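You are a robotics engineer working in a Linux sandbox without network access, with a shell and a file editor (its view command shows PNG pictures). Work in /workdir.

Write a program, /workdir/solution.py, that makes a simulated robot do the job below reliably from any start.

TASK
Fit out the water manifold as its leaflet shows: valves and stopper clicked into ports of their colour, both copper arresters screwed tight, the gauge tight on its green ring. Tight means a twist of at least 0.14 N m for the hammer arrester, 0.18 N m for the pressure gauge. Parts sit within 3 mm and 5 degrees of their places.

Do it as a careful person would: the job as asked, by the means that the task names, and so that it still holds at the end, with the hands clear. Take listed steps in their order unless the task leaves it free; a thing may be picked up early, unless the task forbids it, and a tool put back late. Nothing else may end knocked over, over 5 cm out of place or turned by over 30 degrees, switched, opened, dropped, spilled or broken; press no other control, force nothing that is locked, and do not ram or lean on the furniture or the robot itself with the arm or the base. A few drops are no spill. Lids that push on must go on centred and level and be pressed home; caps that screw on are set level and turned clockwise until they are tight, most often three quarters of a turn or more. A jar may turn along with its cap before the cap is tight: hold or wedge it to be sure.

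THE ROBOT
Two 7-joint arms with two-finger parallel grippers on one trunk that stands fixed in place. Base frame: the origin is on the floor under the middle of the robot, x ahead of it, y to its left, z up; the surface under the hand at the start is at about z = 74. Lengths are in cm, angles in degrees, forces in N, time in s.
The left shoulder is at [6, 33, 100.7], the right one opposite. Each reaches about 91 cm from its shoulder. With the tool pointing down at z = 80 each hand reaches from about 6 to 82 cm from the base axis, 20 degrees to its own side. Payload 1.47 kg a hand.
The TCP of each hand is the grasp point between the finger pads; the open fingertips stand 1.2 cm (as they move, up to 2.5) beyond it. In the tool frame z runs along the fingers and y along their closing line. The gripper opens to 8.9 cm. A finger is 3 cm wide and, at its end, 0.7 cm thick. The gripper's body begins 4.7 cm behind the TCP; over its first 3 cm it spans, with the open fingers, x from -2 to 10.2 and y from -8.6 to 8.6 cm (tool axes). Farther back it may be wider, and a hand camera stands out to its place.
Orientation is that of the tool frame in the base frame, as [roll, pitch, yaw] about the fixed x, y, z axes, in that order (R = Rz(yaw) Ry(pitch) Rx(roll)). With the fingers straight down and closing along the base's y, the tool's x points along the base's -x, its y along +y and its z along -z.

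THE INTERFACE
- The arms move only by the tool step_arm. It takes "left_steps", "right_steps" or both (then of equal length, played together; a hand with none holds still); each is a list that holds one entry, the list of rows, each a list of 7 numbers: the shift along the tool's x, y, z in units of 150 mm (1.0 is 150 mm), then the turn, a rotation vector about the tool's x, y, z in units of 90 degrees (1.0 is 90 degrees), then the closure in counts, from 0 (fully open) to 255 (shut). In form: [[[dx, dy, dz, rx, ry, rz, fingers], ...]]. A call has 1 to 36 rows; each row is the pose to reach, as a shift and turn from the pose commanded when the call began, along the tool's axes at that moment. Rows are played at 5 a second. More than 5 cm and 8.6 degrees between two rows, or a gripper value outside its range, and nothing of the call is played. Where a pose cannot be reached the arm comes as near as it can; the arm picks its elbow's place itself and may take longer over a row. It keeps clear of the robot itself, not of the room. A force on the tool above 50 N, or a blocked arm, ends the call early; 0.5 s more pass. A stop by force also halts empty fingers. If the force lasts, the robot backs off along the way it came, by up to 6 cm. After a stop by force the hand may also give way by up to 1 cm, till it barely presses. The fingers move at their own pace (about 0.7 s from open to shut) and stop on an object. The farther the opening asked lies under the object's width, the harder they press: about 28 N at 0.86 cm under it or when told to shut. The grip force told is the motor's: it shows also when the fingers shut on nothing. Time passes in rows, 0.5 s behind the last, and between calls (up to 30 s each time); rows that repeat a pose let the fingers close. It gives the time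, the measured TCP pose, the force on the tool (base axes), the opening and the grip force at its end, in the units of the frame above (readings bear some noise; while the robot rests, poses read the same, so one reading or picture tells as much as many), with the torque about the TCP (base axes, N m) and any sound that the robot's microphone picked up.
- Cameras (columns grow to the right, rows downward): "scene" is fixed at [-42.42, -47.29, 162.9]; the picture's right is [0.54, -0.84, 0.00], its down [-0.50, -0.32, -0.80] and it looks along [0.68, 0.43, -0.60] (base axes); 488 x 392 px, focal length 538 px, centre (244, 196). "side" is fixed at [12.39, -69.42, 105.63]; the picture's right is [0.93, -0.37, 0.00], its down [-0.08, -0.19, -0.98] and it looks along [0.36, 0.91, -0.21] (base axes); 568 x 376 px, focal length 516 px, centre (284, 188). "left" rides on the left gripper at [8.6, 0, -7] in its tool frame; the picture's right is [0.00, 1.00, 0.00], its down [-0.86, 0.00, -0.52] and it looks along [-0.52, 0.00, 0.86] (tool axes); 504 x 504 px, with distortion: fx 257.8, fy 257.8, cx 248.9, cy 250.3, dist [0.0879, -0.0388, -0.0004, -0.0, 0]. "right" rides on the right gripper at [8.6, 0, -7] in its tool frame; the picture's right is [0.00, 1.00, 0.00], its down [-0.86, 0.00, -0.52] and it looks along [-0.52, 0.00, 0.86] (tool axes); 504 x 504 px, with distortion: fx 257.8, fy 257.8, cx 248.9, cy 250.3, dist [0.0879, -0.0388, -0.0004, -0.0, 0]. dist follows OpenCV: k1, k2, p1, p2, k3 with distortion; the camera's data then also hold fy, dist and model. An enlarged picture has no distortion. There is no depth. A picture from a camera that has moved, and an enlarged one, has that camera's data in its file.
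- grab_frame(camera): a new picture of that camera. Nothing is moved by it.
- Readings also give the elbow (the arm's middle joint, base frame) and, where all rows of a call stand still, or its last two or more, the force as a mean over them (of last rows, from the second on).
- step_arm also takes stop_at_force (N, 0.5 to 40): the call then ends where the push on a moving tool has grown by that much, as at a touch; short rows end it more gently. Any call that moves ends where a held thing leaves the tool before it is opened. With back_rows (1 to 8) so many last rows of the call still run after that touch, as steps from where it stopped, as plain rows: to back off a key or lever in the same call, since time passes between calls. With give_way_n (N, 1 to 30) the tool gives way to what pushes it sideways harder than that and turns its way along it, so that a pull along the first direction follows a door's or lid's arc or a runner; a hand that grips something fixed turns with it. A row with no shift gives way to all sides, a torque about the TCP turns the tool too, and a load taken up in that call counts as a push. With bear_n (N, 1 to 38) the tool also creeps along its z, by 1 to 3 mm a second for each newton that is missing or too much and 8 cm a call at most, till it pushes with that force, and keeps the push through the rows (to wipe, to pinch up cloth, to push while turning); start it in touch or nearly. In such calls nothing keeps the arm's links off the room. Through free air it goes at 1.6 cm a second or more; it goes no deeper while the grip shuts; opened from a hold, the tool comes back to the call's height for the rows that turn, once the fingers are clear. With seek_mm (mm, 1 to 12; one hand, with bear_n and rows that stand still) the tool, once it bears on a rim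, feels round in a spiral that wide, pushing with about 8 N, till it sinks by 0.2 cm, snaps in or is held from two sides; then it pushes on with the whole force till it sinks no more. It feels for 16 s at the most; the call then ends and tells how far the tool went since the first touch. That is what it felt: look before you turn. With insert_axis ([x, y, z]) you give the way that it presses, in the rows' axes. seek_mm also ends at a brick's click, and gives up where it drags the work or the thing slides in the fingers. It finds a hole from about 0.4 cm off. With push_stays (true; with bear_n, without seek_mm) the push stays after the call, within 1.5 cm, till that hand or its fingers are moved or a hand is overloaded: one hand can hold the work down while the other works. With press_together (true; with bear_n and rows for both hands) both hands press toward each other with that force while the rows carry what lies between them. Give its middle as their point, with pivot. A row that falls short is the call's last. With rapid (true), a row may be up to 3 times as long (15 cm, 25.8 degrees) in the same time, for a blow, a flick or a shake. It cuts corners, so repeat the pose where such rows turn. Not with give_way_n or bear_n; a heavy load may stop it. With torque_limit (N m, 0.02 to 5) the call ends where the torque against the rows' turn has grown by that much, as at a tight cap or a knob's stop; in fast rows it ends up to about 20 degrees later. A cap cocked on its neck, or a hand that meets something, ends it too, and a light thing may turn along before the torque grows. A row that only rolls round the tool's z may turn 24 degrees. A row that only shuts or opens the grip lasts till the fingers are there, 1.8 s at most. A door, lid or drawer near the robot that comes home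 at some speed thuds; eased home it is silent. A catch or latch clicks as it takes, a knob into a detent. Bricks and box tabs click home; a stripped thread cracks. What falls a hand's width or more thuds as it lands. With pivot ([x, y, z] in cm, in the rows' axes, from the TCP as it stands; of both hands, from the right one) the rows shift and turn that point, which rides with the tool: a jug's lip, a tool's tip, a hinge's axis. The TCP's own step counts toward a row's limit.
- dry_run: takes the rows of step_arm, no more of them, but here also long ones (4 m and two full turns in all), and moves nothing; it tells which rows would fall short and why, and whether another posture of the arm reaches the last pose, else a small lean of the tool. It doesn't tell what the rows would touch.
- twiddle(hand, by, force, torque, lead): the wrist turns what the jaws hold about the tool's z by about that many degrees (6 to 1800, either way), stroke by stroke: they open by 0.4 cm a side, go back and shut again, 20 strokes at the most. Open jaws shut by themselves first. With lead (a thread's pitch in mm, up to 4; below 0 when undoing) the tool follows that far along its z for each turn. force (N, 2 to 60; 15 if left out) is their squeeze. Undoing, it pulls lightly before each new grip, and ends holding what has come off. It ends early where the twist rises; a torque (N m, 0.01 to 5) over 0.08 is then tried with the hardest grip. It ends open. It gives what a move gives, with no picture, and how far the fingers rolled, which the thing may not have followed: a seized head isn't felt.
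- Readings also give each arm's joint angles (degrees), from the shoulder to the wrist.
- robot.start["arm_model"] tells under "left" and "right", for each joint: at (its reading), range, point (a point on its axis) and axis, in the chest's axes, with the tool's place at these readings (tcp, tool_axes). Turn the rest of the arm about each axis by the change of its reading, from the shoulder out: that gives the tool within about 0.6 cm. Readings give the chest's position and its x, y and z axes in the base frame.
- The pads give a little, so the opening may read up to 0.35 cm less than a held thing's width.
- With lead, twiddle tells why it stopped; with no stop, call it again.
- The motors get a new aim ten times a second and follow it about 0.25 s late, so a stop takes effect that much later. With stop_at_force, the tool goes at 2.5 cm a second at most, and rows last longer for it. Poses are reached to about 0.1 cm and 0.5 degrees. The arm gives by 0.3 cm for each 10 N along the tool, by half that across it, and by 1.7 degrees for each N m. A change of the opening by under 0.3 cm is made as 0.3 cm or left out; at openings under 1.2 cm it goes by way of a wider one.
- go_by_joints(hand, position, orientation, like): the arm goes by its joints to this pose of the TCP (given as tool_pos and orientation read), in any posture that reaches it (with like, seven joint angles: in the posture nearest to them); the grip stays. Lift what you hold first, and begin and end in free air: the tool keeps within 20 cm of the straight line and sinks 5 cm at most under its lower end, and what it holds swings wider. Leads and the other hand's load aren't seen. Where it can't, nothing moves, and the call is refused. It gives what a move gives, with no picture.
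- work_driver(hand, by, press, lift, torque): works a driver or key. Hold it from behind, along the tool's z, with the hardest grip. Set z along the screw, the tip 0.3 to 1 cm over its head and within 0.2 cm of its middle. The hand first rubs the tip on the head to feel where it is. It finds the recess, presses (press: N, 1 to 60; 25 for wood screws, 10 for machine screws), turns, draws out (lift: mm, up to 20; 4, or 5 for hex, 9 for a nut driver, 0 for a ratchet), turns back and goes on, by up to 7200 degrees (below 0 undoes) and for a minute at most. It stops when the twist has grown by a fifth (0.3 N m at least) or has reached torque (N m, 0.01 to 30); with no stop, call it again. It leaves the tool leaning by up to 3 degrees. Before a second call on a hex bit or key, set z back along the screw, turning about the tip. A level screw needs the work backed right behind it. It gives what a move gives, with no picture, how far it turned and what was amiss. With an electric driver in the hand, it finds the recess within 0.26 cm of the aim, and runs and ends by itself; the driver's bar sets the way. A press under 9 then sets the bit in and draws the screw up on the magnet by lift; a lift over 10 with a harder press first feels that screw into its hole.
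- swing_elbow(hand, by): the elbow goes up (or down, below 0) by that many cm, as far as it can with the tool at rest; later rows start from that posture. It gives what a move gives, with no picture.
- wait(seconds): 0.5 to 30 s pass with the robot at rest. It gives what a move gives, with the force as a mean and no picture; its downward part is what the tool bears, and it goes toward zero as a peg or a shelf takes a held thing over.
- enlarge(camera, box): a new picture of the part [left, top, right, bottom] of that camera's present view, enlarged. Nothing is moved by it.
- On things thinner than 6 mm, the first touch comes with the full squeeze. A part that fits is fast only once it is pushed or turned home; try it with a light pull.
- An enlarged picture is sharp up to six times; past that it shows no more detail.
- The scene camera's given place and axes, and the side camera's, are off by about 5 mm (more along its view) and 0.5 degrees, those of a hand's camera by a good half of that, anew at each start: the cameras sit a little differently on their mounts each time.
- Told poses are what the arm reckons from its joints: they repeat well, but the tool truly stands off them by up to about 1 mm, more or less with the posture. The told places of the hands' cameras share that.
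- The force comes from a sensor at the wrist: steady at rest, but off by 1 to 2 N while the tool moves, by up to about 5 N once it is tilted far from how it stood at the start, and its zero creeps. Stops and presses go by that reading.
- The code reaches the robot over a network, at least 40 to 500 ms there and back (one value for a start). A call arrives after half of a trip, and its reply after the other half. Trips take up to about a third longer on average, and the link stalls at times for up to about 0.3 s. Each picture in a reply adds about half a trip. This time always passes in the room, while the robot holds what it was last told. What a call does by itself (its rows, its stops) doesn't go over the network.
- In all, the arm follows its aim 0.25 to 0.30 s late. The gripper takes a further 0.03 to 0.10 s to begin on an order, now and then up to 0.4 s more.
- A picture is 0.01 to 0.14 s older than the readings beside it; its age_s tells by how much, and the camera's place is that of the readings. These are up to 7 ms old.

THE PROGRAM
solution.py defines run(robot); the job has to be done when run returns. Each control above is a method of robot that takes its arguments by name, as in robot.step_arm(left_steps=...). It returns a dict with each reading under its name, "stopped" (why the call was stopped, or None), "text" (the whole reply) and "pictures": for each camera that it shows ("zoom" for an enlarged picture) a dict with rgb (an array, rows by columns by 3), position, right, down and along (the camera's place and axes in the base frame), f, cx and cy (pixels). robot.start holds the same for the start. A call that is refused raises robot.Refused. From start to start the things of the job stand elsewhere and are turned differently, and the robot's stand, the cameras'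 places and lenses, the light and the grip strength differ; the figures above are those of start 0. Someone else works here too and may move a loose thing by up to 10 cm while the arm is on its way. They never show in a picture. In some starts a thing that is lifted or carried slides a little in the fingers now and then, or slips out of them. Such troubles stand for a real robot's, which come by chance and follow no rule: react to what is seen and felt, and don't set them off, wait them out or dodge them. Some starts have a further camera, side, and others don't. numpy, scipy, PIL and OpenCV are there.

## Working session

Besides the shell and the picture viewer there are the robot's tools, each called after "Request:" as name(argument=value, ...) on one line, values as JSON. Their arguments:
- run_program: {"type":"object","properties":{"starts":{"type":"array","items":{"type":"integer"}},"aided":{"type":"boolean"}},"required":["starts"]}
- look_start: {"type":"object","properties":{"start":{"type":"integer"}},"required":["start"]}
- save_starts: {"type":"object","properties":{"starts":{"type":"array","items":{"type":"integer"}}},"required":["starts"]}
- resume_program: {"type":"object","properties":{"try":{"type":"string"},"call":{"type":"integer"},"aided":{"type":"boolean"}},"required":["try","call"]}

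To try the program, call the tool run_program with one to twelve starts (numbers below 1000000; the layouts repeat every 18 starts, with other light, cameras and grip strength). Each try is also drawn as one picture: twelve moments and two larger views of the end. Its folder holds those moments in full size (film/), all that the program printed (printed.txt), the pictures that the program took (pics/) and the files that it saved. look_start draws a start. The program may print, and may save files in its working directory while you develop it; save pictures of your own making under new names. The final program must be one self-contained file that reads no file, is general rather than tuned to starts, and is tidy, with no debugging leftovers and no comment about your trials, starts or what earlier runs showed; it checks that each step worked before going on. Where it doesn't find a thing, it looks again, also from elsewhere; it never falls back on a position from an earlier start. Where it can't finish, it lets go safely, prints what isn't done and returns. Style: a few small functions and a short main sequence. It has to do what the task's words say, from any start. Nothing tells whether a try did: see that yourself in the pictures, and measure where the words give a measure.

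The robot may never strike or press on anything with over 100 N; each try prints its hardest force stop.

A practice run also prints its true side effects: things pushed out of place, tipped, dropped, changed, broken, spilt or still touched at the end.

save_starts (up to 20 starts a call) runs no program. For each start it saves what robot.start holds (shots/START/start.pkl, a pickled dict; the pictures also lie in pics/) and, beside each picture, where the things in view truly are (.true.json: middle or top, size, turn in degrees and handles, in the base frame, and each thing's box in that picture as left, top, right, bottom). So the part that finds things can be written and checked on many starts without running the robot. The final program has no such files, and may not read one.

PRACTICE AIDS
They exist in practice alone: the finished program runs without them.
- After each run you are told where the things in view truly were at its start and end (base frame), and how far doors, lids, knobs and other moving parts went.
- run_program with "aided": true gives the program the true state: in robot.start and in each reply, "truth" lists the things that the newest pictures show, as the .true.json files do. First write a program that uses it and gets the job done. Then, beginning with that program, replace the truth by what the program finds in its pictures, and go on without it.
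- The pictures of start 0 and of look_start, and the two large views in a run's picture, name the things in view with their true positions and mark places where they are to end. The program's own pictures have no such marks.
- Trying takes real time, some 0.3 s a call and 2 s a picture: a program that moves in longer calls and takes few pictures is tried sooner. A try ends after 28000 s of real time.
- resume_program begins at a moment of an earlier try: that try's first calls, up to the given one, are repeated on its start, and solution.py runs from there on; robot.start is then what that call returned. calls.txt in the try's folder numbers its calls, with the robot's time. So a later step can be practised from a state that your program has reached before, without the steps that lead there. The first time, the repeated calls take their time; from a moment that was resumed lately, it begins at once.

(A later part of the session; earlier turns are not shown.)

Request:
run_program(starts=[72,66,67,88,56,58,59,60,61,71], aided=true)

```text
start 72: the program ran to its end; ended at 1387 s after 813 calls; force stops 1, the hardest at 50 N; side effects: none; picture: runs/031_start72/film.png
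truly, at the start (base frame, cm): sealing ring middle [30.8, -13.1, 74.4], turned 144.0 degrees; valve cartridge middle [40.9, 19.7, 75.4], turned -76.0 degrees; valve cartridge middle [44.1, -2.5, 77.1], turned -22.0 degrees; valve cartridge middle [38.8, -16.1, 75.3], turned 87.0 degrees; blanking stopper middle [48.5, 41.6, 75.2], turned 160.0 degrees; valve cartridge middle [36.5, 42.7, 75.3], turned 47.0 degrees; valve cartridge middle [23.8, 24.2, 75.4], turned 159.0 degrees; valve cartridge middle [27.1, 1.6, 75.4], turned -24.0 degrees; valve cartridge middle [40.7, 14.4, 75.3], turned 157.0 degrees; hammer arrester middle [43.1, -9.8, 75.3], turned -137.0 degrees; hammer arrester middle [53.1, 36.3, 75.3], turned -84.0 degrees; pressure gauge middle [35.1, 0.8, 76.2], turned -156.0 degrees; green mailer left inner wall middle [40.0, -34.1, 74.1], turned to 0.0 degrees (shut 90.0, open 0.0); green mailer left wall top middle [40.0, -37.5, 74.1], turned to 0.0 degrees (shut 90.0, open 0.0); key tin middle [55.0, -34.0, 74.8], turned -87.0 degrees; valve block middle [33.3, 18.5, 75.0], turned -90.0 degrees
truly, at the end (base frame, cm): sealing ring middle [47.7, -3.8, 79.0], turned 159.0 degrees; valve cartridge middle [47.6, 7.4, 80.4], turned 53.0 degrees; valve cartridge middle [54.4, 23.0, 80.4], turned 43.0 degrees; valve cartridge middle [47.6, 23.0, 80.4], turned -98.0 degrees; blanking stopper middle [54.4, 12.6, 79.8], turned -87.0 degrees; valve cartridge middle [54.4, 7.4, 80.4], turned 37.0 degrees; valve cartridge middle [47.6, 17.8, 80.4], turned -120.0 degrees; valve cartridge middle [47.6, 12.6, 80.4], turned -121.0 degrees; valve cartridge middle [54.4, 17.8, 80.4], turned -53.0 degrees; hammer arrester middle [47.6, 1.6, 82.5], turned 143.0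 degrees; hammer arrester middle [54.4, 1.6, 82.5], turned 131.0 degrees; pressure gauge middle [47.6, -3.8, 81.6], turned -134.0 degrees
truly, parts that move: green mailer left inner wall turns from 90 (shut) to 0 (open) degrees: 0 at the start, 0 to 0 on the way, 0 at the end; green mailer left wall top turns from 90 (shut) to 0 (open) degrees: 0 at the start, 0 to 0 on the way, 0 at the end; green mailer left outer wall turns from 90 (shut) to 0 (open) degrees: -0 at the start, -0 to -0 on the way, -0 at the end; green mailer left front ear turns from 90 (shut) to 0 (open) degrees: -0 at the start, -0 to -0 on the way, -0 at the end; green mailer left back ear turns from 90 (shut) to 0 (open) degrees: 0 at the start, 0 to 0 on the way, 0 at the end; green mailer left lid wing turns from 90 (shut) to 0 (open) degrees: 0 at the start, 0 to 0 on the way, 0 at the end
179 red valve, attempt 1: it is not home
249 red valve, attempt 2: the red valve did not go in
425 !! 234 step_arm stopped in row 1 (right hand): the force on the tool passed its limit at 50 N (the readings are from after the snap
716 blue valve, attempt 1: the fingers met something at the blue valve
804 blue valve, attempt 1: the fingers met something at the blue valve
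1386 END fitted 12 pics 136 cpu 120 real 2146 MB 355

start 66: the program ran to its end; ended at 1248 s after 701 calls; force stops 1, the hardest at 50 N; side effects: none; picture: runs/031_start66/film.png
truly, at the start (base frame, cm): sealing ring middle [22.5, 3.1, 74.4], turned 116.0 degrees; valve cartridge middle [23.3, 0.6, 75.3], turned -26.0 degrees; valve cartridge middle [35.3, 36.5, 75.3], turned -74.0 degrees; valve cartridge middle [38.8, -6.0, 76.2], turned -38.0 degrees; blanking stopper middle [24.0, -16.3, 75.2], turned -164.0 degrees; valve cartridge middle [28.0, 40.7, 75.3], turned -169.0 degrees; valve cartridge middle [39.4, 4.0, 77.1], turned -3.0 degrees; valve cartridge middle [20.2, 31.9, 75.4], turned 118.0 degrees; valve cartridge middle [32.4, -15.0, 75.4], turned -110.0 degrees; hammer arrester middle [35.2, 8.9, 75.3], turned -11.0 degrees; hammer arrester middle [30.7, -0.4, 75.3], turned -147.0 degrees; pressure gauge middle [44.9, -16.2, 76.2], turned -36.0 degrees; key tin middle [50.0, -34.0, 74.8], turned -87.0 degrees; leaflet middle [70.8, 1.2, 87.3], turned -103.0 degrees; valve block middle [28.3, 18.5, 75.0], turned -90.0 degrees; green mailer left inner wall middle [35.0, -34.1, 74.1], turned to 0.0 degrees (shut 90.0, open 0.0)
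truly, at the end (base frame, cm): sealing ring middle [42.5, -3.7, 79.0], turned 100.0 degrees; valve cartridge middle [42.6, 12.6, 80.4], turned -155.0 degrees; valve cartridge middle [49.4, 23.0, 80.4], turned -38.0 degrees; valve cartridge middle [42.6, 17.8, 80.4], turned 89.0 degrees; blanking stopper middle [49.4, 12.6, 79.8], turned -92.0 degrees; valve cartridge middle [49.4, 17.8, 80.4], turned 157.0 degrees; valve cartridge middle [42.6, 23.0, 80.4], turned 28.0 degrees; valve cartridge middle [42.6, 7.4, 80.4], turned -62.0 degrees; valve cartridge middle [49.4, 7.4, 80.4], turned -77.0 degrees; hammer arrester middle [49.4, 1.6, 82.5], turned -142.0 degrees; hammer arrester middle [42.6, 1.6, 82.5], turned -141.0 degrees; pressure gauge middle [42.6, -3.8, 81.6], turned 16.0 degrees; green mailer left front ear middle [26.0, -41.9, 74.1], turned to -0.0 degrees (shut 90.0, open 0.0); green mailer left inner wall middle [35.0, -34.1, 74.1], turned to 0.0 degrees (shut 90.0, open 0.0); green mailer left wall top middle [35.0, -37.5, 74.1], turned to 0.0 degrees (shut 90.0, open 0.0)
truly, parts that move: green mailer left inner wall turns from 90 (shut) to 0 (open) degrees: 0 at the start, 0 to 0 on the way, 0 at the end; green mailer left wall top turns from 90 (shut) to 0 (open) degrees: 0 at the start, 0 to 0 on the way, 0 at the end; green mailer left front ear turns from 90 (shut) to 0 (open) degrees: -0 at the start, -0 to -0 on the way, -0 at the end; green mailer left outer wall turns from 90 (shut) to 0 (open) degrees: -0 at the start, -0 to -0 on the way, -0 at the end; green mailer left back ear turns from 90 (shut) to 0 (open) degrees: 0 at the start, 0 to 0 on the way, 0 at the end
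234 red valve, attempt 1: the red valve slipped out of the fingers
600 !! 344 step_arm stopped in row 1 (left hand): the force on the tool passed its limit at 50 N (the readings are from after the  snap
1248 END fitted 12 pics 108 cpu 91 real 1833 MB 328

start 67: the program ran to its end; ended at 1154 s after 685 calls; force stops 0; side effects: none; picture: runs/031_start67/film.png
truly, at the start (base frame, cm): sealing ring middle [24.2, -3.6, 74.4], turned 177.0 degrees; valve cartridge middle [34.4, 46.9, 75.4], turned -2.0 degrees; valve cartridge middle [50.3, 36.1, 75.3], turned 19.0 degrees; valve cartridge middle [27.9, 5.4, 75.3], turned -109.0 degrees; blanking stopper middle [36.7, 37.3, 75.2], turned 120.0 degrees; valve cartridge middle [36.1, 10.3, 75.5], turned 122.0 degrees; valve cartridge middle [48.3, 44.7, 75.4], turned -134.0 degrees; valve cartridge middle [25.5, 40.3, 75.4], turned -126.0 degrees; valve cartridge middle [18.8, 11.7, 75.4], turned -123.0 degrees; hammer arrester middle [34.1, -10.9, 75.3], turned 142.0 degrees; hammer arrester middle [23.4, -9.9, 75.3], turned 41.0 degrees; pressure gauge middle [35.2, -1.8, 76.2], turned -14.0 degrees; leaflet middle [70.8, 25.2, 87.3], turned -78.0 degrees; valve block middle [28.3, 23.5, 75.0], turned -90.0 degrees; key tin middle [50.0, -29.0, 74.8], turned -87.0 degrees; green mailer left inner wall middle [35.0, -29.1, 74.1], turned to 0.0 degrees (shut 90.0, open 0.0)
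truly, at the end (base frame, cm): sealing ring middle [42.6, 1.3, 79.0], turned -167.0 degrees; valve cartridge middle [42.6, 17.6, 80.4], turned -142.0 degrees; valve cartridge middle [49.4, 12.4, 80.4], turned -151.0 degrees; valve cartridge middle [42.6, 12.4, 80.4], turned -61.0 degrees; blanking stopper middle [49.4, 17.6, 79.8], turned -149.0 degrees; valve cartridge middle [49.4, 28.0, 80.4], turned 27.0 degrees; valve cartridge middle [42.6, 22.8, 80.4], turned -157.0 degrees; valve cartridge middle [42.6, 28.0, 80.4], turned -142.0 degrees; valve cartridge middle [49.4, 22.8, 80.4], turned -61.0 degrees; hammer arrester middle [42.6, 6.6, 82.5], turned -171.0 degrees; hammer arrester middle [49.4, 6.6, 82.5], turned 147.0 degrees; pressure gauge middle [42.6, 1.2, 81.6], turned 38.0 degrees; green mailer left front ear middle [26.0, -36.9, 74.1], turned to -0.0 degrees (shut 90.0, open 0.0); valve block middle [28.3, 23.5, 75.0], turned -90.0 degrees; green mailer left wall top middle [35.0, -32.5, 74.1], turned to 0.0 degrees (shut 90.0, open 0.0); green mailer left outer wall middle [35.0, -36.0, 74.1], turned to -0.0 degrees (shut 90.0, open 0.0)
truly, parts that move: green mailer left inner wall turns from 90 (shut) to 0 (open) degrees: 0 at the start, 0 to 0 on the way, 0 at the end; green mailer left lid wing turns from 90 (shut) to 0 (open) degrees: 0 at the start, 0 to 0 on the way, 0 at the end; green mailer left front ear turns from 90 (shut) to 0 (open) degrees: -0 at the start, -0 to -0 on the way, -0 at the end; green mailer left wall top turns from 90 (shut) to 0 (open) degrees: 0 at the start, 0 to 0 on the way, 0 at the end; green mailer left outer wall turns from 90 (shut) to 0 (open) degrees: -0 at the start, -0 to -0 on the way, -0 at the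 end; green mailer left back ear turns from 90 (shut) to 0 (open) degrees: 0 at the start, 0 to 0 on the way, 0 at the end
1154 END fitted 12 pics 99 cpu 81 real 1793 MB 321

start 88: the program ran to its end; ended at 1430 s after 752 calls; force stops 1, the hardest at 50 N; side effects: none; picture: runs/031_start88/film.png
truly, at the start (base frame, cm): sealing ring middle [45.6, -2.6, 74.4], turned -87.0 degrees; valve cartridge middle [61.0, 20.2, 75.4], turned -116.0 degrees; valve cartridge middle [45.2, 7.5, 75.3], turned 167.0 degrees; valve cartridge middle [60.6, 14.4, 75.3], turned 166.0 degrees; blanking stopper middle [49.3, 34.3, 75.2], turned -132.0 degrees; valve cartridge middle [57.4, 5.0, 75.4], turned 177.0 degrees; valve cartridge middle [44.7, 14.2, 75.4], turned 162.0 degrees; valve cartridge middle [64.7, 28.1, 75.8], turned 62.0 degrees; valve cartridge middle [59.9, 39.2, 75.4], turned 166.0 degrees; hammer arrester middle [56.9, -3.7, 75.3], turned -7.0 degrees; hammer arrester middle [50.6, 3.2, 75.3], turned -8.0 degrees; pressure gauge middle [58.3, -12.2, 76.2], turned 13.0 degrees; valve block middle [53.3, 18.5, 75.0], turned -90.0 degrees; green mailer left inner wall middle [60.0, -34.1, 74.1], turned to 0.0 degrees (shut 90.0, open 0.0); green mailer left wall top middle [60.0, -37.5, 74.1], turned to 0.0 degrees (shut 90.0, open 0.0); green mailer left front ear middle [51.0, -41.9, 74.1], turned to -0.0 degrees (shut 90.0, open 0.0)
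truly, at the end (base frame, cm): sealing ring middle [67.5, -3.7, 79.0], turned -10.0 degrees; valve cartridge middle [67.6, 23.0, 80.4], turned -169.0 degrees; valve cartridge middle [74.4, 17.8, 80.4], turned -157.0 degrees; valve cartridge middle [67.6, 12.6, 80.4], turned -111.0 degrees; blanking stopper middle [74.4, 12.6, 79.8], turned 159.0 degrees; valve cartridge middle [74.4, 23.0, 80.4], turned 127.0 degrees; valve cartridge middle [67.6, 17.8, 80.4], turned -120.0 degrees; valve cartridge middle [67.6, 7.4, 80.4], turned -156.0 degrees; valve cartridge middle [74.4, 7.4, 80.4], turned -135.0 degrees; hammer arrester middle [74.4, 1.6, 82.5], turned 12.0 degrees; hammer arrester middle [67.6, 1.6, 82.5], turned -12.0 degrees; pressure gauge middle [67.6, -3.8, 81.6], turned 47.0 degrees; side window middle [-10.0, 55.6, 108.5], slid to -0.0 (shut 0.0, open 30.0)
truly, parts that move: green mailer left inner wall turns from 90 (shut) to 0 (open) degrees: 0 at the start, 0 to 0 on the way, 0 at the end; green mailer left wall top turns from 90 (shut) to 0 (open) degrees: 0 at the start, 0 to 0 on the way, 0 at the end; green mailer left front ear turns from 90 (shut) to 0 (open) degrees: -0 at the start, -0 to -0 on the way, -0 at the end; side window slides from 0 (shut) to 300 (open) mm: -0 at the start, -0 to -0 on the way, -0 at the end; green mailer left outer wall turns from 90 (shut) to 0 (open) degrees: -0 at the start, -0 to -0 on the way, -0 at the end
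756 !! 414 step_arm stopped in row 1 (left hand): the force on the tool passed its limit at 50 N (the readings are from after the  snap
1429 END fitted 12 pics 105 cpu 103 real 2123 MB 327

start 56: the program ran to its end; ended at 1403 s after 731 calls; force stops 0; side effects: none; picture: runs/031_start56/film.png
truly, at the start (base frame, cm): sealing ring middle [52.5, -11.8, 74.4], turned 159.0 degrees; valve cartridge middle [30.9, 13.5, 75.4], turned 47.0 degrees; valve cartridge middle [34.2, 5.1, 75.3], turned 126.0 degrees; valve cartridge middle [48.3, -0.9, 76.2], turned 0.0 degrees; blanking stopper middle [29.5, 21.9, 75.2], turned -142.0 degrees; valve cartridge middle [49.5, 37.9, 75.3], turned 143.0 degrees; valve cartridge middle [48.0, 25.5, 76.2], turned -133.0 degrees; valve cartridge middle [39.9, 42.8, 75.4], turned 1.0 degrees; valve cartridge middle [42.0, -2.5, 75.4], turned 82.0 degrees; hammer arrester middle [28.7, -1.3, 75.2], turned 90.0 degrees; hammer arrester middle [35.4, -9.1, 75.3], turned -91.0 degrees; pressure gauge middle [44.4, -18.5, 76.2], turned 34.0 degrees; green mailer left inner wall middle [45.0, -34.1, 74.1], turned to 0.0 degrees (shut 90.0, open 0.0); green mailer left wall top middle [45.0, -37.5, 74.1], turned to 0.0 degrees (shut 90.0, open 0.0); valve block middle [38.3, 18.5, 75.0], turned -90.0 degrees; key tin middle [60.0, -34.0, 74.8], turned -87.0 degrees
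truly, at the end (base frame, cm): sealing ring middle [52.6, -3.8, 79.0], turned 171.0 degrees; valve cartridge middle [52.6, 12.6, 80.4], turned -134.0 degrees; valve cartridge middle [59.4, 23.0, 80.4], turned 143.0 degrees; valve cartridge middle [52.6, 7.4, 80.4], turned -112.0 degrees; blanking stopper middle [59.4, 12.6, 79.8], turned 167.0 degrees; valve cartridge middle [59.4, 17.8, 80.4], turned -128.0 degrees; valve cartridge middle [52.6, 17.8, 80.4], turned 158.0 degrees; valve cartridge middle [52.6, 23.0, 80.4], turned -143.0 degrees; valve cartridge middle [59.4, 7.4, 80.4], turned 61.0 degrees; hammer arrester middle [52.6, 1.6, 82.5], turned 125.0 degrees; hammer arrester middle [59.4, 1.6, 82.5], turned -18.0 degrees; pressure gauge middle [52.6, -3.8, 81.6], turned 69.0 degrees
truly, parts that move: green mailer left inner wall turns from 90 (shut) to 0 (open) degrees: 0 at the start, 0 to 0 on the way, 0 at the end; green mailer left wall top turns from 90 (shut) to 0 (open) degrees: 0 at the start, 0 to 0 on the way, 0 at the end; green mailer left outer wall turns from 90 (shut) to 0 (open) degrees: -0 at the start, -0 to -0 on the way, -0 at the end; green mailer left front ear turns from 90 (shut) to 0 (open) degrees: -0 at the start, -0 to -0 on the way, -0 at the end; green mailer left back ear turns from 90 (shut) to 0 (open) degrees: 0 at the start, 0 to 0 on the way, 0 at the end
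278 red valve, attempt 1: the red valve did not go in
549 !! 281 go_by_joints stopped (left hand): the held thing left the tool; the commanded pose is now the measured one thud
549 blue valve, attempt 1: the blue valve slipped out of the fingers
1402 END fitted 12 pics 118 cpu 100 real 2025 MB 346

start 58: the program ran to its end; ended at 1258 s after 721 calls; force stops 0; side effects: none; picture: runs/031_start58/film.png
truly, at the start (base frame, cm): sealing ring middle [32.2, 0.7, 74.4], turned -67.0 degrees; valve cartridge middle [37.7, 8.1, 76.2], turned -102.0 degrees; valve cartridge middle [36.0, 15.5, 75.3], turned -180.0 degrees; valve cartridge middle [43.0, -8.9, 75.3], turned 111.0 degrees; blanking stopper middle [35.5, 34.7, 75.2], turned -168.0 degrees; valve cartridge middle [29.6, 7.0, 75.3], turned -1.0 degrees; valve cartridge middle [34.8, 44.5, 75.4], turned 109.0 degrees; valve cartridge middle [43.3, 39.0, 75.4], turned 177.0 degrees; valve cartridge middle [38.5, 20.6, 77.1], turned 64.0 degrees; hammer arrester middle [20.0, 21.6, 75.3], turned -177.0 degrees; hammer arrester middle [20.3, 11.7, 75.3], turned -178.0 degrees; pressure gauge middle [25.4, -8.8, 76.2], turned 63.0 degrees; leaflet middle [71.8, 11.0, 87.3], turned -97.0 degrees; valve block middle [28.3, 23.5, 75.0], turned -90.0 degrees; key tin middle [50.0, -29.0, 74.8], turned -87.0 degrees; green mailer left inner wall middle [35.0, -29.1, 74.1], turned to 0.0 degrees (shut 90.0, open 0.0)
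truly, at the end (base frame, cm): sealing ring middle [42.6, 1.2, 79.0], turned -53.0 degrees; valve cartridge middle [42.6, 28.0, 80.4], turned -142.0 degrees; valve cartridge middle [49.4, 22.8, 80.4], turned -37.0 degrees; valve cartridge middle [42.6, 22.8, 80.4], turned 90.0 degrees; blanking stopper middle [49.4, 17.6, 79.8], turned 163.0 degrees; valve cartridge middle [49.4, 12.4, 80.4], turned -120.0 degrees; valve cartridge middle [42.6, 12.4, 80.4], turned -60.0 degrees; valve cartridge middle [42.6, 17.6, 80.4], turned -120.0 degrees; valve cartridge middle [49.4, 28.0, 80.4], turned 66.0 degrees; hammer arrester middle [49.4, 6.6, 82.5], turned 149.0 degrees; hammer arrester middle [42.6, 6.6, 82.5], turned 160.0 degrees; pressure gauge middle [42.6, 1.2, 81.6], turned 113.0 degrees; valve block middle [28.3, 23.5, 75.0], turned -90.0 degrees; green mailer left front ear middle [26.0, -36.9, 74.1], turned to -0.0 degrees (shut 90.0, open 0.0); green mailer left wall top middle [35.0, -32.5, 74.1], turned to 0.0 degrees (shut 90.0, open 0.0); green mailer left outer wall middle [35.0, -36.0, 74.1], turned to -0.0 degrees (shut 90.0, open 0.0)
truly, parts that move: green mailer left inner wall turns from 90 (shut) to 0 (open) degrees: 0 at the start, 0 to 0 on the way, 0 at the end; green mailer left wall top turns from 90 (shut) to 0 (open) degrees: 0 at the start, 0 to 0 on the way, 0 at the end; green mailer left outer wall turns from 90 (shut) to 0 (open) degrees: -0 at the start, -0 to -0 on the way, -0 at the end; green mailer left back ear turns from 90 (shut) to 0 (open) degrees: 0 at the start, 0 to 0 on the way, 0 at the end; green mailer left front ear turns from 90 (shut) to 0 (open) degrees: -0 at the start, -0 to -0 on the way, -0 at the end
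786 arrester, attempt 1: the arrester was not gripped well
1258 END fitted 12 pics 112 cpu 93 real 1920 MB 321

start 59: the program ran to its end; ended at 1347 s after 761 calls; force stops 1, the hardest at 50 N; side effects: none; picture: runs/031_start59/film.png
truly, at the start (base frame, cm): sealing ring middle [37.0, 36.1, 74.4], turned -93.0 degrees; valve cartridge middle [50.5, 25.8, 76.0], turned -111.0 degrees; valve cartridge middle [50.5, 20.6, 75.3], turned 97.0 degrees; valve cartridge middle [53.8, 3.9, 77.1], turned 94.0 degrees; blanking stopper middle [36.5, 4.2, 75.2], turned -171.0 degrees; valve cartridge middle [43.2, 39.8, 75.3], turned 116.0 degrees; valve cartridge middle [40.6, 21.3, 76.9], turned -132.0 degrees; valve cartridge middle [53.0, -17.0, 75.4], turned 116.0 degrees; valve cartridge middle [51.5, 33.2, 75.3], turned -141.0 degrees; hammer arrester middle [55.3, 40.2, 75.3], turned 15.0 degrees; hammer arrester middle [49.0, -6.4, 75.3], turned -24.0 degrees; pressure gauge middle [42.9, -2.4, 76.2], turned -89.0 degrees; valve block middle [43.3, 18.5, 75.0], turned -90.0 degrees
truly, at the end (base frame, cm): sealing ring middle [57.5, -3.8, 79.0], turned 146.0 degrees; valve cartridge middle [57.6, 17.8, 80.4], turned 144.0 degrees; valve cartridge middle [64.4, 17.8, 80.4], turned -128.0 degrees; valve cartridge middle [57.6, 23.0, 80.4], turned 125.0 degrees; blanking stopper middle [64.4, 12.6, 79.8], turned 158.0 degrees; valve cartridge middle [64.4, 7.4, 80.4], turned 59.0 degrees; valve cartridge middle [57.6, 7.4, 80.4], turned -176.0 degrees; valve cartridge middle [57.6, 12.6, 80.4], turned -78.0 degrees; valve cartridge middle [64.4, 23.0, 80.4], turned -39.0 degrees; hammer arrester middle [64.4, 1.6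, 82.5], turned -18.0 degrees; hammer arrester middle [57.6, 1.6, 82.5], turned -9.0 degrees; pressure gauge middle [57.6, -3.8, 81.6], turned -33.0 degrees
truly, parts that move: green mailer left inner wall turns from 90 (shut) to 0 (open) degrees: 0 at the start, 0 to 0 on the way, 0 at the end; green mailer left wall top turns from 90 (shut) to 0 (open) degrees: 0 at the start, 0 to 0 on the way, 0 at the end; green mailer left front ear turns from 90 (shut) to 0 (open) degrees: -0 at the start, -0 to -0 on the way, -0 at the end; green mailer left outer wall turns from 90 (shut) to 0 (open) degrees: -0 at the start, -0 to -0 on the way, -0 at the end
196 red valve, attempt 1: the red valve did not go in
757 !! 423 step_arm stopped in row 1 (right hand): the force on the tool passed its limit at 50 N (the readings are from after the snap
1014 arrester, attempt 1: the arrester did not come free
1181 gauge, attempt 1: the fingers met something at the gauge
1347 END fitted 12 pics 117 cpu 105 real 2031 MB 331

start 60: the program ran to its end; ended at 1493 s after 795 calls; force stops 1, the hardest at 50 N; side effects: none; picture: runs/031_start60/film.png
truly, at the start (base frame, cm): sealing ring middle [44.1, -2.7, 74.4], turned 33.0 degrees; valve cartridge middle [63.9, 38.8, 75.4], turned 69.0 degrees; valve cartridge middle [41.3, 25.4, 75.3], turned 171.0 degrees; valve cartridge middle [64.3, -4.4, 75.3], turned -85.0 degrees; blanking stopper middle [41.3, -4.6, 75.1], turned -140.0 degrees; valve cartridge middle [55.5, 44.0, 75.3], turned -94.0 degrees; valve cartridge middle [42.3, 10.5, 75.4], turned -69.0 degrees; valve cartridge middle [48.6, 41.6, 75.4], turned -49.0 degrees; valve cartridge middle [55.7, 11.7, 75.3], turned -174.0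 degrees; hammer arrester middle [51.0, 5.2, 75.3], turned -94.0 degrees; hammer arrester middle [56.2, 18.4, 75.3], turned 1.0 degrees; pressure gauge middle [62.2, -9.5, 76.2], turned 96.0 degrees; valve block middle [48.3, 23.5, 75.0], turned -90.0 degrees; green mailer left inner wall middle [55.0, -29.1, 74.1], turned to 0.0 degrees (shut 90.0, open 0.0); green mailer left wall top middle [55.0, -32.5, 74.1], turned to 0.0 degrees (shut 90.0, open 0.0); green mailer left front ear middle [46.0, -36.9, 74.1], turned to -0.0 degrees (shut 90.0, open 0.0)
truly, at the end (base frame, cm): sealing ring middle [62.6, 1.3, 79.0], turned 79.0 degrees; valve cartridge middle [62.6, 12.4, 80.4], turned -96.0 degrees; valve cartridge middle [69.4, 12.4, 80.4], turned -112.0 degrees; valve cartridge middle [62.6, 22.8, 80.4], turned 157.0 degrees; blanking stopper middle [69.4, 17.6, 79.8], turned 112.0 degrees; valve cartridge middle [69.4, 28.0, 80.4], turned 97.0 degrees; valve cartridge middle [62.6, 28.0, 80.4], turned -99.0 degrees; valve cartridge middle [62.6, 17.6, 80.4], turned -72.0 degrees; valve cartridge middle [69.4, 22.8, 80.4], turned -67.0 degrees; hammer arrester middle [62.6, 6.6, 82.5], turned -4.0 degrees; hammer arrester middle [69.4, 6.6, 82.5], turned 131.0 degrees; pressure gauge middle [62.6, 1.2, 81.6], turned 149.0 degrees
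truly, parts that move: green mailer left inner wall turns from 90 (shut) to 0 (open) degrees: 0 at the start, 0 to 0 on the way, 0 at the end; green mailer left wall top turns from 90 (shut) to 0 (open) degrees: 0 at the start, 0 to 0 on the way, 0 at the end; green mailer left front ear turns from 90 (shut) to 0 (open) degrees: -0 at the start, -0 to -0 on the way, -0 at the end; green mailer left outer wall turns from 90 (shut) to 0 (open) degrees: -0 at the start, -0 to -0 on the way, -0 at the end; green mailer left back ear turns from 90 (shut) to 0 (open) degrees: 0 at the start, 0 to 0 on the way, 0 at the end
595 blue valve, attempt 1: it is not home
771 !! 401 step_arm stopped in row 1 (left hand): the force on the tool passed its limit at 50 N (the readings are from after the  snap
901 blue valve, attempt 1: the blue valve was not gripped well
1493 END fitted 12 pics 125 cpu 107 real 2111 MB 332

start 61: the program ran to its end; ended at 1390 s after 707 calls; force stops 1, the hardest at 50 N; side effects: none; picture: runs/031_start61/film.png
truly, at the start (base frame, cm): sealing ring middle [37.1, -5.3, 74.4], turned 17.0 degrees; valve cartridge middle [48.7, 39.1, 75.4], turned -141.0 degrees; valve cartridge middle [36.7, 36.9, 75.3], turned 140.0 degrees; valve cartridge middle [41.2, 8.7, 75.4], turned 127.0 degrees; blanking stopper middle [34.3, -13.9, 75.2], turned -21.0 degrees; valve cartridge middle [26.5, 17.7, 75.4], turned 56.0 degrees; valve cartridge middle [34.8, 3.5, 75.4], turned 95.0 degrees; valve cartridge middle [28.6, 2.6, 75.4], turned -147.0 degrees; valve cartridge middle [40.1, 26.6, 75.4], turned -93.0 degrees; hammer arrester middle [45.7, -17.2, 75.3], turned 72.0 degrees; hammer arrester middle [28.9, -14.6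, 75.3], turned 1.0 degrees; pressure gauge middle [29.8, -6.0, 76.2], turned 115.0 degrees; valve block middle [33.3, 18.5, 75.0], turned -90.0 degrees; leaflet middle [76.2, 1.1, 87.3], turned -98.0 degrees; green mailer left inner wall middle [40.0, -34.1, 74.1], turned to 0.0 degrees (shut 90.0, open 0.0); green mailer left wall top middle [40.0, -37.5, 74.1], turned to 0.0 degrees (shut 90.0, open 0.0)
truly, at the end (base frame, cm): sealing ring middle [47.7, -3.7, 79.0], turned 2.0 degrees; valve cartridge middle [47.6, 17.8, 80.4], turned 112.0 degrees; valve cartridge middle [54.4, 17.8, 80.4], turned -86.0 degrees; valve cartridge middle [47.6, 12.6, 80.4], turned -37.0 degrees; blanking stopper middle [54.4, 12.6, 79.8], turned 165.0 degrees; valve cartridge middle [54.4, 23.0, 80.4], turned 168.0 degrees; valve cartridge middle [47.6, 7.4, 80.4], turned -59.0 degrees; valve cartridge middle [47.6, 23.0, 80.4], turned -119.0 degrees; valve cartridge middle [54.4, 7.4, 80.4], turned 83.0 degrees; hammer arrester middle [47.6, 1.6, 82.5], turned 68.0 degrees; hammer arrester middle [54.4, 1.6, 82.5], turned 83.0 degrees; pressure gauge middle [47.6, -3.8, 81.6], turned 46.0 degrees
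truly, parts that move: green mailer left inner wall turns from 90 (shut) to 0 (open) degrees: 0 at the start, 0 to 0 on the way, 0 at the end; green mailer left wall top turns from 90 (shut) to 0 (open) degrees: 0 at the start, 0 to 0 on the way, 0 at the end; green mailer left outer wall turns from 90 (shut) to 0 (open) degrees: -0 at the start, -0 to -0 on the way, -0 at the end; green mailer left front ear turns from 90 (shut) to 0 (open) degrees: -0 at the start, -0 to -0 on the way, -0 at the end; green mailer left back ear turns from 90 (shut) to 0 (open) degrees: 0 at the start, 0 to 0 on the way, 0 at the end
820 !! 407 step_arm stopped in row 1 (right hand): the force on the tool passed its limit at 50 N (the readings are from after the snap
1389 END fitted 12 pics 107 cpu 93 real 1979 MB 327

start 71: the program ran to its end; ended at 1250 s after 722 calls; force stops 0; side effects: none; picture: runs/031_start71/film.png
truly, at the start (base frame, cm): sealing ring middle [49.2, -5.0, 74.4], turned -112.0 degrees; valve cartridge middle [41.0, 43.7, 75.4], turned 39.0 degrees; valve cartridge middle [53.6, 15.3, 77.1], turned 115.0 degrees; valve cartridge middle [59.7, -15.2, 75.3], turned 32.0 degrees; blanking stopper middle [35.8, 11.4, 75.2], turned 8.0 degrees; valve cartridge middle [54.8, 31.6, 75.3], turned 5.0 degrees; valve cartridge middle [39.5, 37.1, 75.4], turned 35.0 degrees; valve cartridge middle [46.4, 35.5, 75.4], turned -105.0 degrees; valve cartridge middle [50.1, 9.4, 75.4], turned 120.0 degrees; hammer arrester middle [41.1, 0.5, 75.3], turned 90.0 degrees; hammer arrester middle [48.2, -21.6, 75.3], turned 8.0 degrees; pressure gauge middle [38.7, -5.9, 76.2], turned -157.0 degrees; valve block middle [43.3, 18.5, 75.0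], turned -90.0 degrees; green mailer left inner wall middle [50.0, -34.1, 74.1], turned to 0.0 degrees (shut 90.0, open 0.0)
truly, at the end (base frame, cm): sealing ring middle [57.5, -3.7, 79.0], turned -127.0 degrees; valve cartridge middle [57.6, 17.8, 80.4], turned -121.0 degrees; valve cartridge middle [64.4, 23.0, 80.4], turned 143.0 degrees; valve cartridge middle [57.6, 23.0, 80.4], turned 50.0 degrees; blanking stopper middle [64.4, 12.6, 79.8], turned -89.0 degrees; valve cartridge middle [64.4, 17.8, 80.4], turned -118.0 degrees; valve cartridge middle [57.6, 7.4, 80.4], turned -74.0 degrees; valve cartridge middle [57.6, 12.6, 80.4], turned -142.0 degrees; valve cartridge middle [64.4, 7.4, 80.4], turned -96.0 degrees; hammer arrester middle [57.6, 1.6, 82.5], turned 39.0 degrees; hammer arrester middle [64.4, 1.6, 82.5], turned 72.0 degrees; pressure gauge middle [57.6, -3.8, 81.6], turned 136.0 degrees
truly, parts that move: green mailer left inner wall turns from 90 (shut) to 0 (open) degrees: 0 at the start, 0 to 0 on the way, 0 at the end; green mailer left wall top turns from 90 (shut) to 0 (open) degrees: 0 at the start, 0 to 0 on the way, 0 at the end; green mailer left front ear turns from 90 (shut) to 0 (open) degrees: -0 at the start, -0 to -0 on the way, -0 at the end; green mailer left outer wall turns from 90 (shut) to 0 (open) degrees: -0 at the start, -0 to -0 on the way, -0 at the end; green mailer left back ear turns from 90 (shut) to 0 (open) degrees: 0 at the start, 0 to 0 on the way, 0 at the end; green mailer left lid wing turns from 90 (shut) to 0 (open) degrees: 0 at the start, 0 to 0 on the way, 0 at the end
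935 arrester, attempt 1: the arrester did not come free
959 arrester, attempt 2: the arrester did not come free
1249 END fitted 12 pics 106 cpu 98 real 1870 MB 312
```

```bash
cd /workdir && cat build.sh && wc -l src/*.py && cat src/f_run.py
```

```text
#!/bin/bash
cd /workdir; cat src/[a-z]_*.py > solution.py; [ "$1" = final ] || cat devlog.py >> solution.py; [ "$1" = stress ] && cat devstress.py >> solution.py; python -m py_compile solution.py; wc -l solution.py
  265 src/a_model.py
  297 src/b_arm.py
  204 src/c_see.py
  170 src/d_parts.py
  169 src/e_plan.py
  326 src/f_run.py
 1431 total


# ---------------------------------------------------------------- looking round

def nearest(arms, target, parked=0):
    """The arms in the order of their nearness to the target; a parked one counts as that much farther."""
    return sorted(arms, key=lambda arm: np.linalg.norm(arm.chain.shoulder - target) + parked * arm.parked())


def look(arms, target, radius, count=2):
    for arm in nearest(arms, target, parked=20):
        with suppress(Trouble):
            return arm.look(target, radius, count)
    raise Trouble("no place to look from")


def locate(arms):
    """Finds the manifold roughly, from where the hands are or with them tilted."""
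    robot, bench, views = arms[0].robot, arms[0].bench, []
    for tilt in (0, 20, -40):
        for arm in arms:
            if tilt:
                arm.move(axes=arm.axes @ Rotation.from_euler("y", tilt, degrees=True).as_matrix(), stop_at_force=10)
            box = [0, 0, *arm.lens["rgb"].shape[1::-1]]
            views.append(View(robot.enlarge(camera=arm.side, box=box)["pictures"]["zoom"]))
        if find_manifold(views, bench):
            return
    raise Trouble("the manifold was not found")


def measure(arms):
    """Measures the manifold's place, by touch and by sight, and calibrates the cameras on it."""
    bench, views = arms[0].bench, {}
    for arm in nearest(arms, bench.origin)[::-1]:
        views[arm] = arm.look(bench.origin + 3 * UP, 15, 4, turning=300)
    every = sum(views.values(), [])
    find_manifold(every, bench)
    rim = bench.place(np.array([COLD - (PORT_RADIUS + BORE_RADIUS) / 2, PORT_YS[0], PORT_TOP]))
    bench.origin[2] += press(arms, rim, 3) - rim[2]
    calibrate(views, bench)
    for arm in arms:
        arm.bench_colour = bench_colour(views[arm], bench)


def tiles(bench, near):
    """The middles of pictures that cover the bench, the nearest first."""
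    centres = bench.place(grid(range(-21, 8, 14), range(-42, 29, 14), [1.3]))
    return sorted(centres, key=lambda centre: np.linalg.norm((centre - near) * [1.8, 1, 0]))


def survey(arms):
    """Looks over the bench until all parts and the block are found."""
    bench, every = arms[0].bench, []
    for centre in tiles(bench, bench.place(np.array([-15, 0, 0])))[:12]:
        if bench.missing():
            with suppress(Trouble):
                every += look(arms, centre, 12.5)
                take_stock(every[-2:], bench, centre, 10.5)
    find_block(every, bench)


def look_closely(arms, part, thorough=False):
    """The part as it lies now, or None if it isn't there."""
    bench, centre = arms[0].bench, part.at(part.kind.length / 2)
    take_stock(look(arms, centre, 7, 2 + thorough), bench, centre, 6, thorough)
    here = [other for other in bench.loose if np.linalg.norm(other.at(other.kind.length / 2) - centre) < 2.5]
    sure = [other for other in here if other.score > (HINT + 0.02 if thorough else SURE - 0.03)]
    bench.loose = [other for other in bench.loose if other in sure or other not in here and other is not part]
    return max((other for other in sure if other.kind is part.kind), key=lambda other: other.score, default=None)


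def scan(arms, near, thorough=False):
    """Takes stock of the bench round this place."""
    bench = arms[0].bench
    centre = np.r_[near[:2], bench.origin[2] + 1.3]
    with suppress(Trouble):
        take_stock(look(arms, centre, 12.5, 2 + thorough), bench, centre, 10.5, thorough)


def find(arms, kind, near):
    """A loose part of this kind, seen from close by; one on the manifold goes first. The search begins at near."""
    bench = arms[0].bench
    failures = lambda part: sum(np.linalg.norm(way.place - part.head) < 4 for way in bench.failures)
    doubt = lambda part: failures(part) - part.score - 4.5 * bench.on_plate(part.head)
    for thorough in (False, True):
        for centre in [near] + tiles(bench, near):
            for _ in range(4):
                known = min((part for part in bench.loose if part.kind is kind), key=doubt, default=None)
                if known and (part := look_closely(arms, known, thorough)):
                    return part
                centre = known.head if known and known.score > SURE else centre
            scan(arms, centre, thorough)
    raise Defeat(f"no {kind.name} was found")


def seated(arms, goal, proud):
    """Whether two pictures show a part on this seat, at most that proud of it. One that sits askew counts as loose."""
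    bench, kind = arms[0].bench, goal.kind
    bench.loose.append(Part(kind, goal.head + PROUD * UP, UP))
    views = look(arms, goal.at(kind.length / 2), 5.5 + kind.length / 4)
    bench.loose = [part for part in bench.loose if not goal.crowds(part)]
    poses = np.array([np.r_[goal.head + up * UP, UP] for up in (0, PROUD, kind.entry)])
    seen = best_fit(kind, poses, views, lambda heads, axes: 0.1 * (1 - axes[:, 2]))
    x, y, z = seen.head - goal.head
    there, straight = seen.score > HINT, np.hypot(x, y) < 0.4 and -0.4 < z < proud and seen.axis[2] > 0.97
    if there and not straight:
        bench.loose.append(seen)
    return there and straight


# ---------------------------------------------------------------- handling

def hover(way, opening=None):
    """Brings the hand over the way's pose."""
    if opening is not None:
        way.arm.move(opening=opening)
    way.arm.travel(way.posture)


def press(arms, point, force):
    """Presses on the point with the lowest edge of the shut fingers. Returns the height at which they bear on it."""
    yaw, tilt = grid(YAWS[::2], (0, -5, 5, -10, 10, -20, 20, -30, 30)).T
    axes = hand_axes(yaw, tilt)
    above = point + 0.4 * UP + PAD_HALF * np.sign(tilt)[:, None] * axes[..., 0]
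    way = cheapest(ways_to(arms, above, axes, FINGERTIP * UP[None], 0, None, 10 * np.abs(tilt)[:, None], LIFT / 2))
    if way is None:
        raise Trouble("no way to press there")
    arm = way.arm
    hover(way, 0)
    if arm.lower(way.place - 1.6 * UP, way.axes, force=3) < 2.5 and arm.stopped:
        arm.bear(force)
    height = placed(hand_points(0)[0], arm.place, arm.axes)[:, 2].min()
    arm.rise(LIFT / 2)
    return height


def pick(way, part):
    arm, bench = way.arm, way.arm.bench
    hover(way, way.opening)
    doubted = any(np.linalg.norm(other.place - way.place) < 3 for other in bench.failures)
    bench.failures.append(way)
    if not doubted and not sight_again(arm, part):
        raise Trouble(f"the {part.kind.name} is not where it was")
    if arm.lower(way.place, way.axes) > 0.3:
        raise Trouble(f"the fingers met something at the {part.kind.name}")
    arm.move(opening=0)
    if not -0.9 < arm.width - way.width < 0.4:
        raise Trouble(f"the {part.kind.name} was not gripped well")
    if not arm.comes_free():
        raise Trouble(f"the {part.kind.name} did not come free")
    bench.failures.pop()
    bench.loose.remove(part)
    arm.held = part.pinched(way.place, way.axes)
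    arm.rise(LIFT - 2)


def let_go(arm, opening):
    arm.held = None
    arm.move(opening=opening)
    arm.rise(LIFT)


def lay_down(arms, arm):
    """Puts the held part on a free place of the bench."""
    for tilt in laying_tilts(arm):
        if way := cheapest(layings(arm, nearest(arms, arm.bench.origin)[0], tilt)):
            hover(way)
            arm.lower(way.place, way.axes, force=4)
            arm.bench.loose.append(arm.held.moved(arm.place, arm.axes))
            return let_go(arm, way.opening)
    raise Trouble(f"no place to put the {arm.held.kind.name} down")


def hover_over_seat(arm, goal, stay):
    """Brings the held part over its seat; stay weighs keeping the arm's posture."""
    ways = seatings(arm, arm.held, arm.width, goal)
    way = cheapest(way._replace(cost=way.cost + stay * np.abs(way.posture - arm.q).max()) for way in ways)
    if way is None:
        raise Trouble(f"the {goal.kind.name} can't be seated from this grip")
    hover(way)
    return way


def feel_in(arm, way, goal):
    """Lowers the held part onto its seat, and feels for the hole if it stops short. Returns whether it went in."""
    short = arm.lower(way.place - PROUD * UP, way.axes, force=4)
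    if goal.kind.entry - 0.6 < short < goal.kind.entry + 1:
        arm.move(rest=1, bear_n=8, seek_mm=5, insert_axis=(-UP @ way.axes).tolist())
        arm.check_hold()
    tip = arm.held.moved(arm.place, arm.axes).at(0) - goal.at(0)
    return -0.7 < tip[2] < max(goal.kind.entry - 0.5, 0.85) and np.hypot(*tip[:2]) < 0.9


def insert(arm, goal):
    """Sets the held part into its port or onto its stud, and lets go."""
    for _ in range(2):
        hover_over_seat(arm, goal, 0.1)
        with suppress(Trouble):
            sight_held(arm)
        way = hover_over_seat(arm, goal, 1)
        if feel_in(arm, way, goal) or not arm.comes_free():
            return let_go(arm, way.opening)
        arm.bench.failures.append(way)
        arm.rise(LIFT - 3)
    raise Trouble(f"the {goal.kind.name} did not go in")


def screw(arms, goal):
    """Turns the part clockwise, stroke by stroke, until it is tight. Returns False if it isn't there."""
    way, arc = strokes(arms, goal)
    arm, kind = way.arm, goal.kind
    hover(way, way.opening)
    if arm.lower(way.place, way.axes) > 0.3:
        raise Trouble(f"the fingers met something at the {kind.name}")
    snug, pace = False, 20 if way.axes[2, 2] < -0.999 else 8
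    for _ in range(int(6 * 360 / arc)):
        slack = arm.torque[2]
        arm.move(opening=0)
        if abs(arm.width - way.width) > 0.45:
            return False
        if snug:
            twist = arm.tighten(1.4 * kind.twist, slack)
            snug = twist > 0.08
        else:
            twist, snug = 0, not arm.move(way.place - 0.12 * UP, turned(-arc) @ way.axes, turn=pace, torque_limit=0.1)
        arm.move(opening=way.opening)
        if twist > 1.15 * kind.twist:
            arm.rise(LIFT)
            return True
        arm.move(way.place, way.axes, turn=pace)
    raise Trouble(f"the {kind.name} did not get tight")


# ---------------------------------------------------------------- the job

def fetch(arms, goal, near):
    """Takes a part for this seat so that it can go there, laying it or its neighbours anew where need be."""
    bench = arms[0].bench
    for _ in range(5):
        part = find(arms, goal.kind, near)
        ways, near = grips(arms, part), part.head
        if way := direct_grip(ways, part, goal):
            pick(way, part)
            return way.arm
        for other in [] if ways else sorted(bench.loose, key=lambda other: np.linalg.norm(other.head - near)):
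            if other is not part and np.linalg.norm(other.head - near) < 9 and grips(arms, other):
                part = look_closely(arms, other)
                ways = grips(arms, part) if part else []
                break
        if ways:
            way = min(ways, key=lambda way: way.cost + 500 * max(abs(way.axes[:, 2] @ part.axis) - 0.75, 0))
            pick(way, part)
            lay_down(arms, way.arm)
        else:
            bench.failures.append(Way(0, None, near, np.eye(3), 0, 0, None))
    raise Trouble(f"there is no way to take the {goal.kind.name} the right way round")


def fasten(arms, goal):
    """Makes the part on this seat fast. Returns False if it has to be fetched anew."""
    top = goal.at(goal.kind.length)
    if goal.kind is RING:
        return seated(arms, goal, 0.4)
    if goal.kind.twist and not screw(arms, goal):
        return False
    excess = press(arms, top, 3 if goal.kind.twist else 31) - top[2]
    if goal.kind.twist and excess > 0.2:
        raise Trouble(f"the {goal.kind.name} is not screwed down")
    return -0.35 < excess < 0.2


def clear_hands(arms):
    """Brings the hands up from the work, empty."""
    for arm in arms:
        if not arm.held and arm.opening == 0 and arm.width > 0.4:
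            arm.move(opening=min(arm.width + 0.8, OPEN))
        if arm.place[2] < BENCH_Z + 20 and arm.room(arm.q[None])[0] < 3:
            arm.rise(LIFT)
        if arm.held:
            lay_down(arms, arm)


def fit(arms, kind, seat):
    """Fits one part. After a mishap it looks at the seat, and for what has fallen, and tries anew."""
    bench = arms[0].bench
    goal, unsure = Part(kind, bench.place(seat) + kind.middle * UP, UP), False
    for attempt in range(1, 11):
        near = min((arm.place for arm in arms), key=lambda place: place[2])
        try:
            clear_hands(arms)
            if not (unsure and seated(arms, goal, 0.9)):
                if unsure and kind in bench.missing():
                    scan(arms, near)
                insert(fetch(arms, goal, near), goal)
            bench.fitted.append(goal)
            if fasten(arms, goal):
                bench.failures, arms[0].dead_ends, arms[1].dead_ends = [], [], []
                return
            bench.loose.append(goal)
            trouble, unsure = "it is not home", False
        except (Trouble, arms[0].robot.Refused) as error:
            trouble, unsure = error, True
        print(f"{kind.name}, attempt {attempt}: {trouble}")
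        bench.fitted = [part for part in bench.fitted if part is not goal]
    raise Defeat(f"the {kind.name} could not be fitted")


def run(robot):
    bench = Bench()
    arms = [Arm(robot, side, bench) for side in ("left", "right")]
    arms[0].other, arms[1].other = arms[::-1]
    bench.columns = [Solid(arm.chain.shoulder + 8 * UP, 0, (0, 0), 7.5) for arm in arms]
    try:
        locate(arms)
        for arm in arms:
            arm.choose_home()
        measure(arms)
        survey(arms)
        for kind, seat in LEAFLET:
            fit(arms, kind, seat)
    except (Defeat, Trouble, robot.Refused) as trouble:
        print(f"Stopped: {trouble}. Not fitted:", ", ".join(kind.name for kind, _ in LEAFLET[len(bench.fitted):]))
    for arm in arms + arms:
        with suppress(Trouble, robot.Refused):
            clear_hands(arms)
            arm.park()
```

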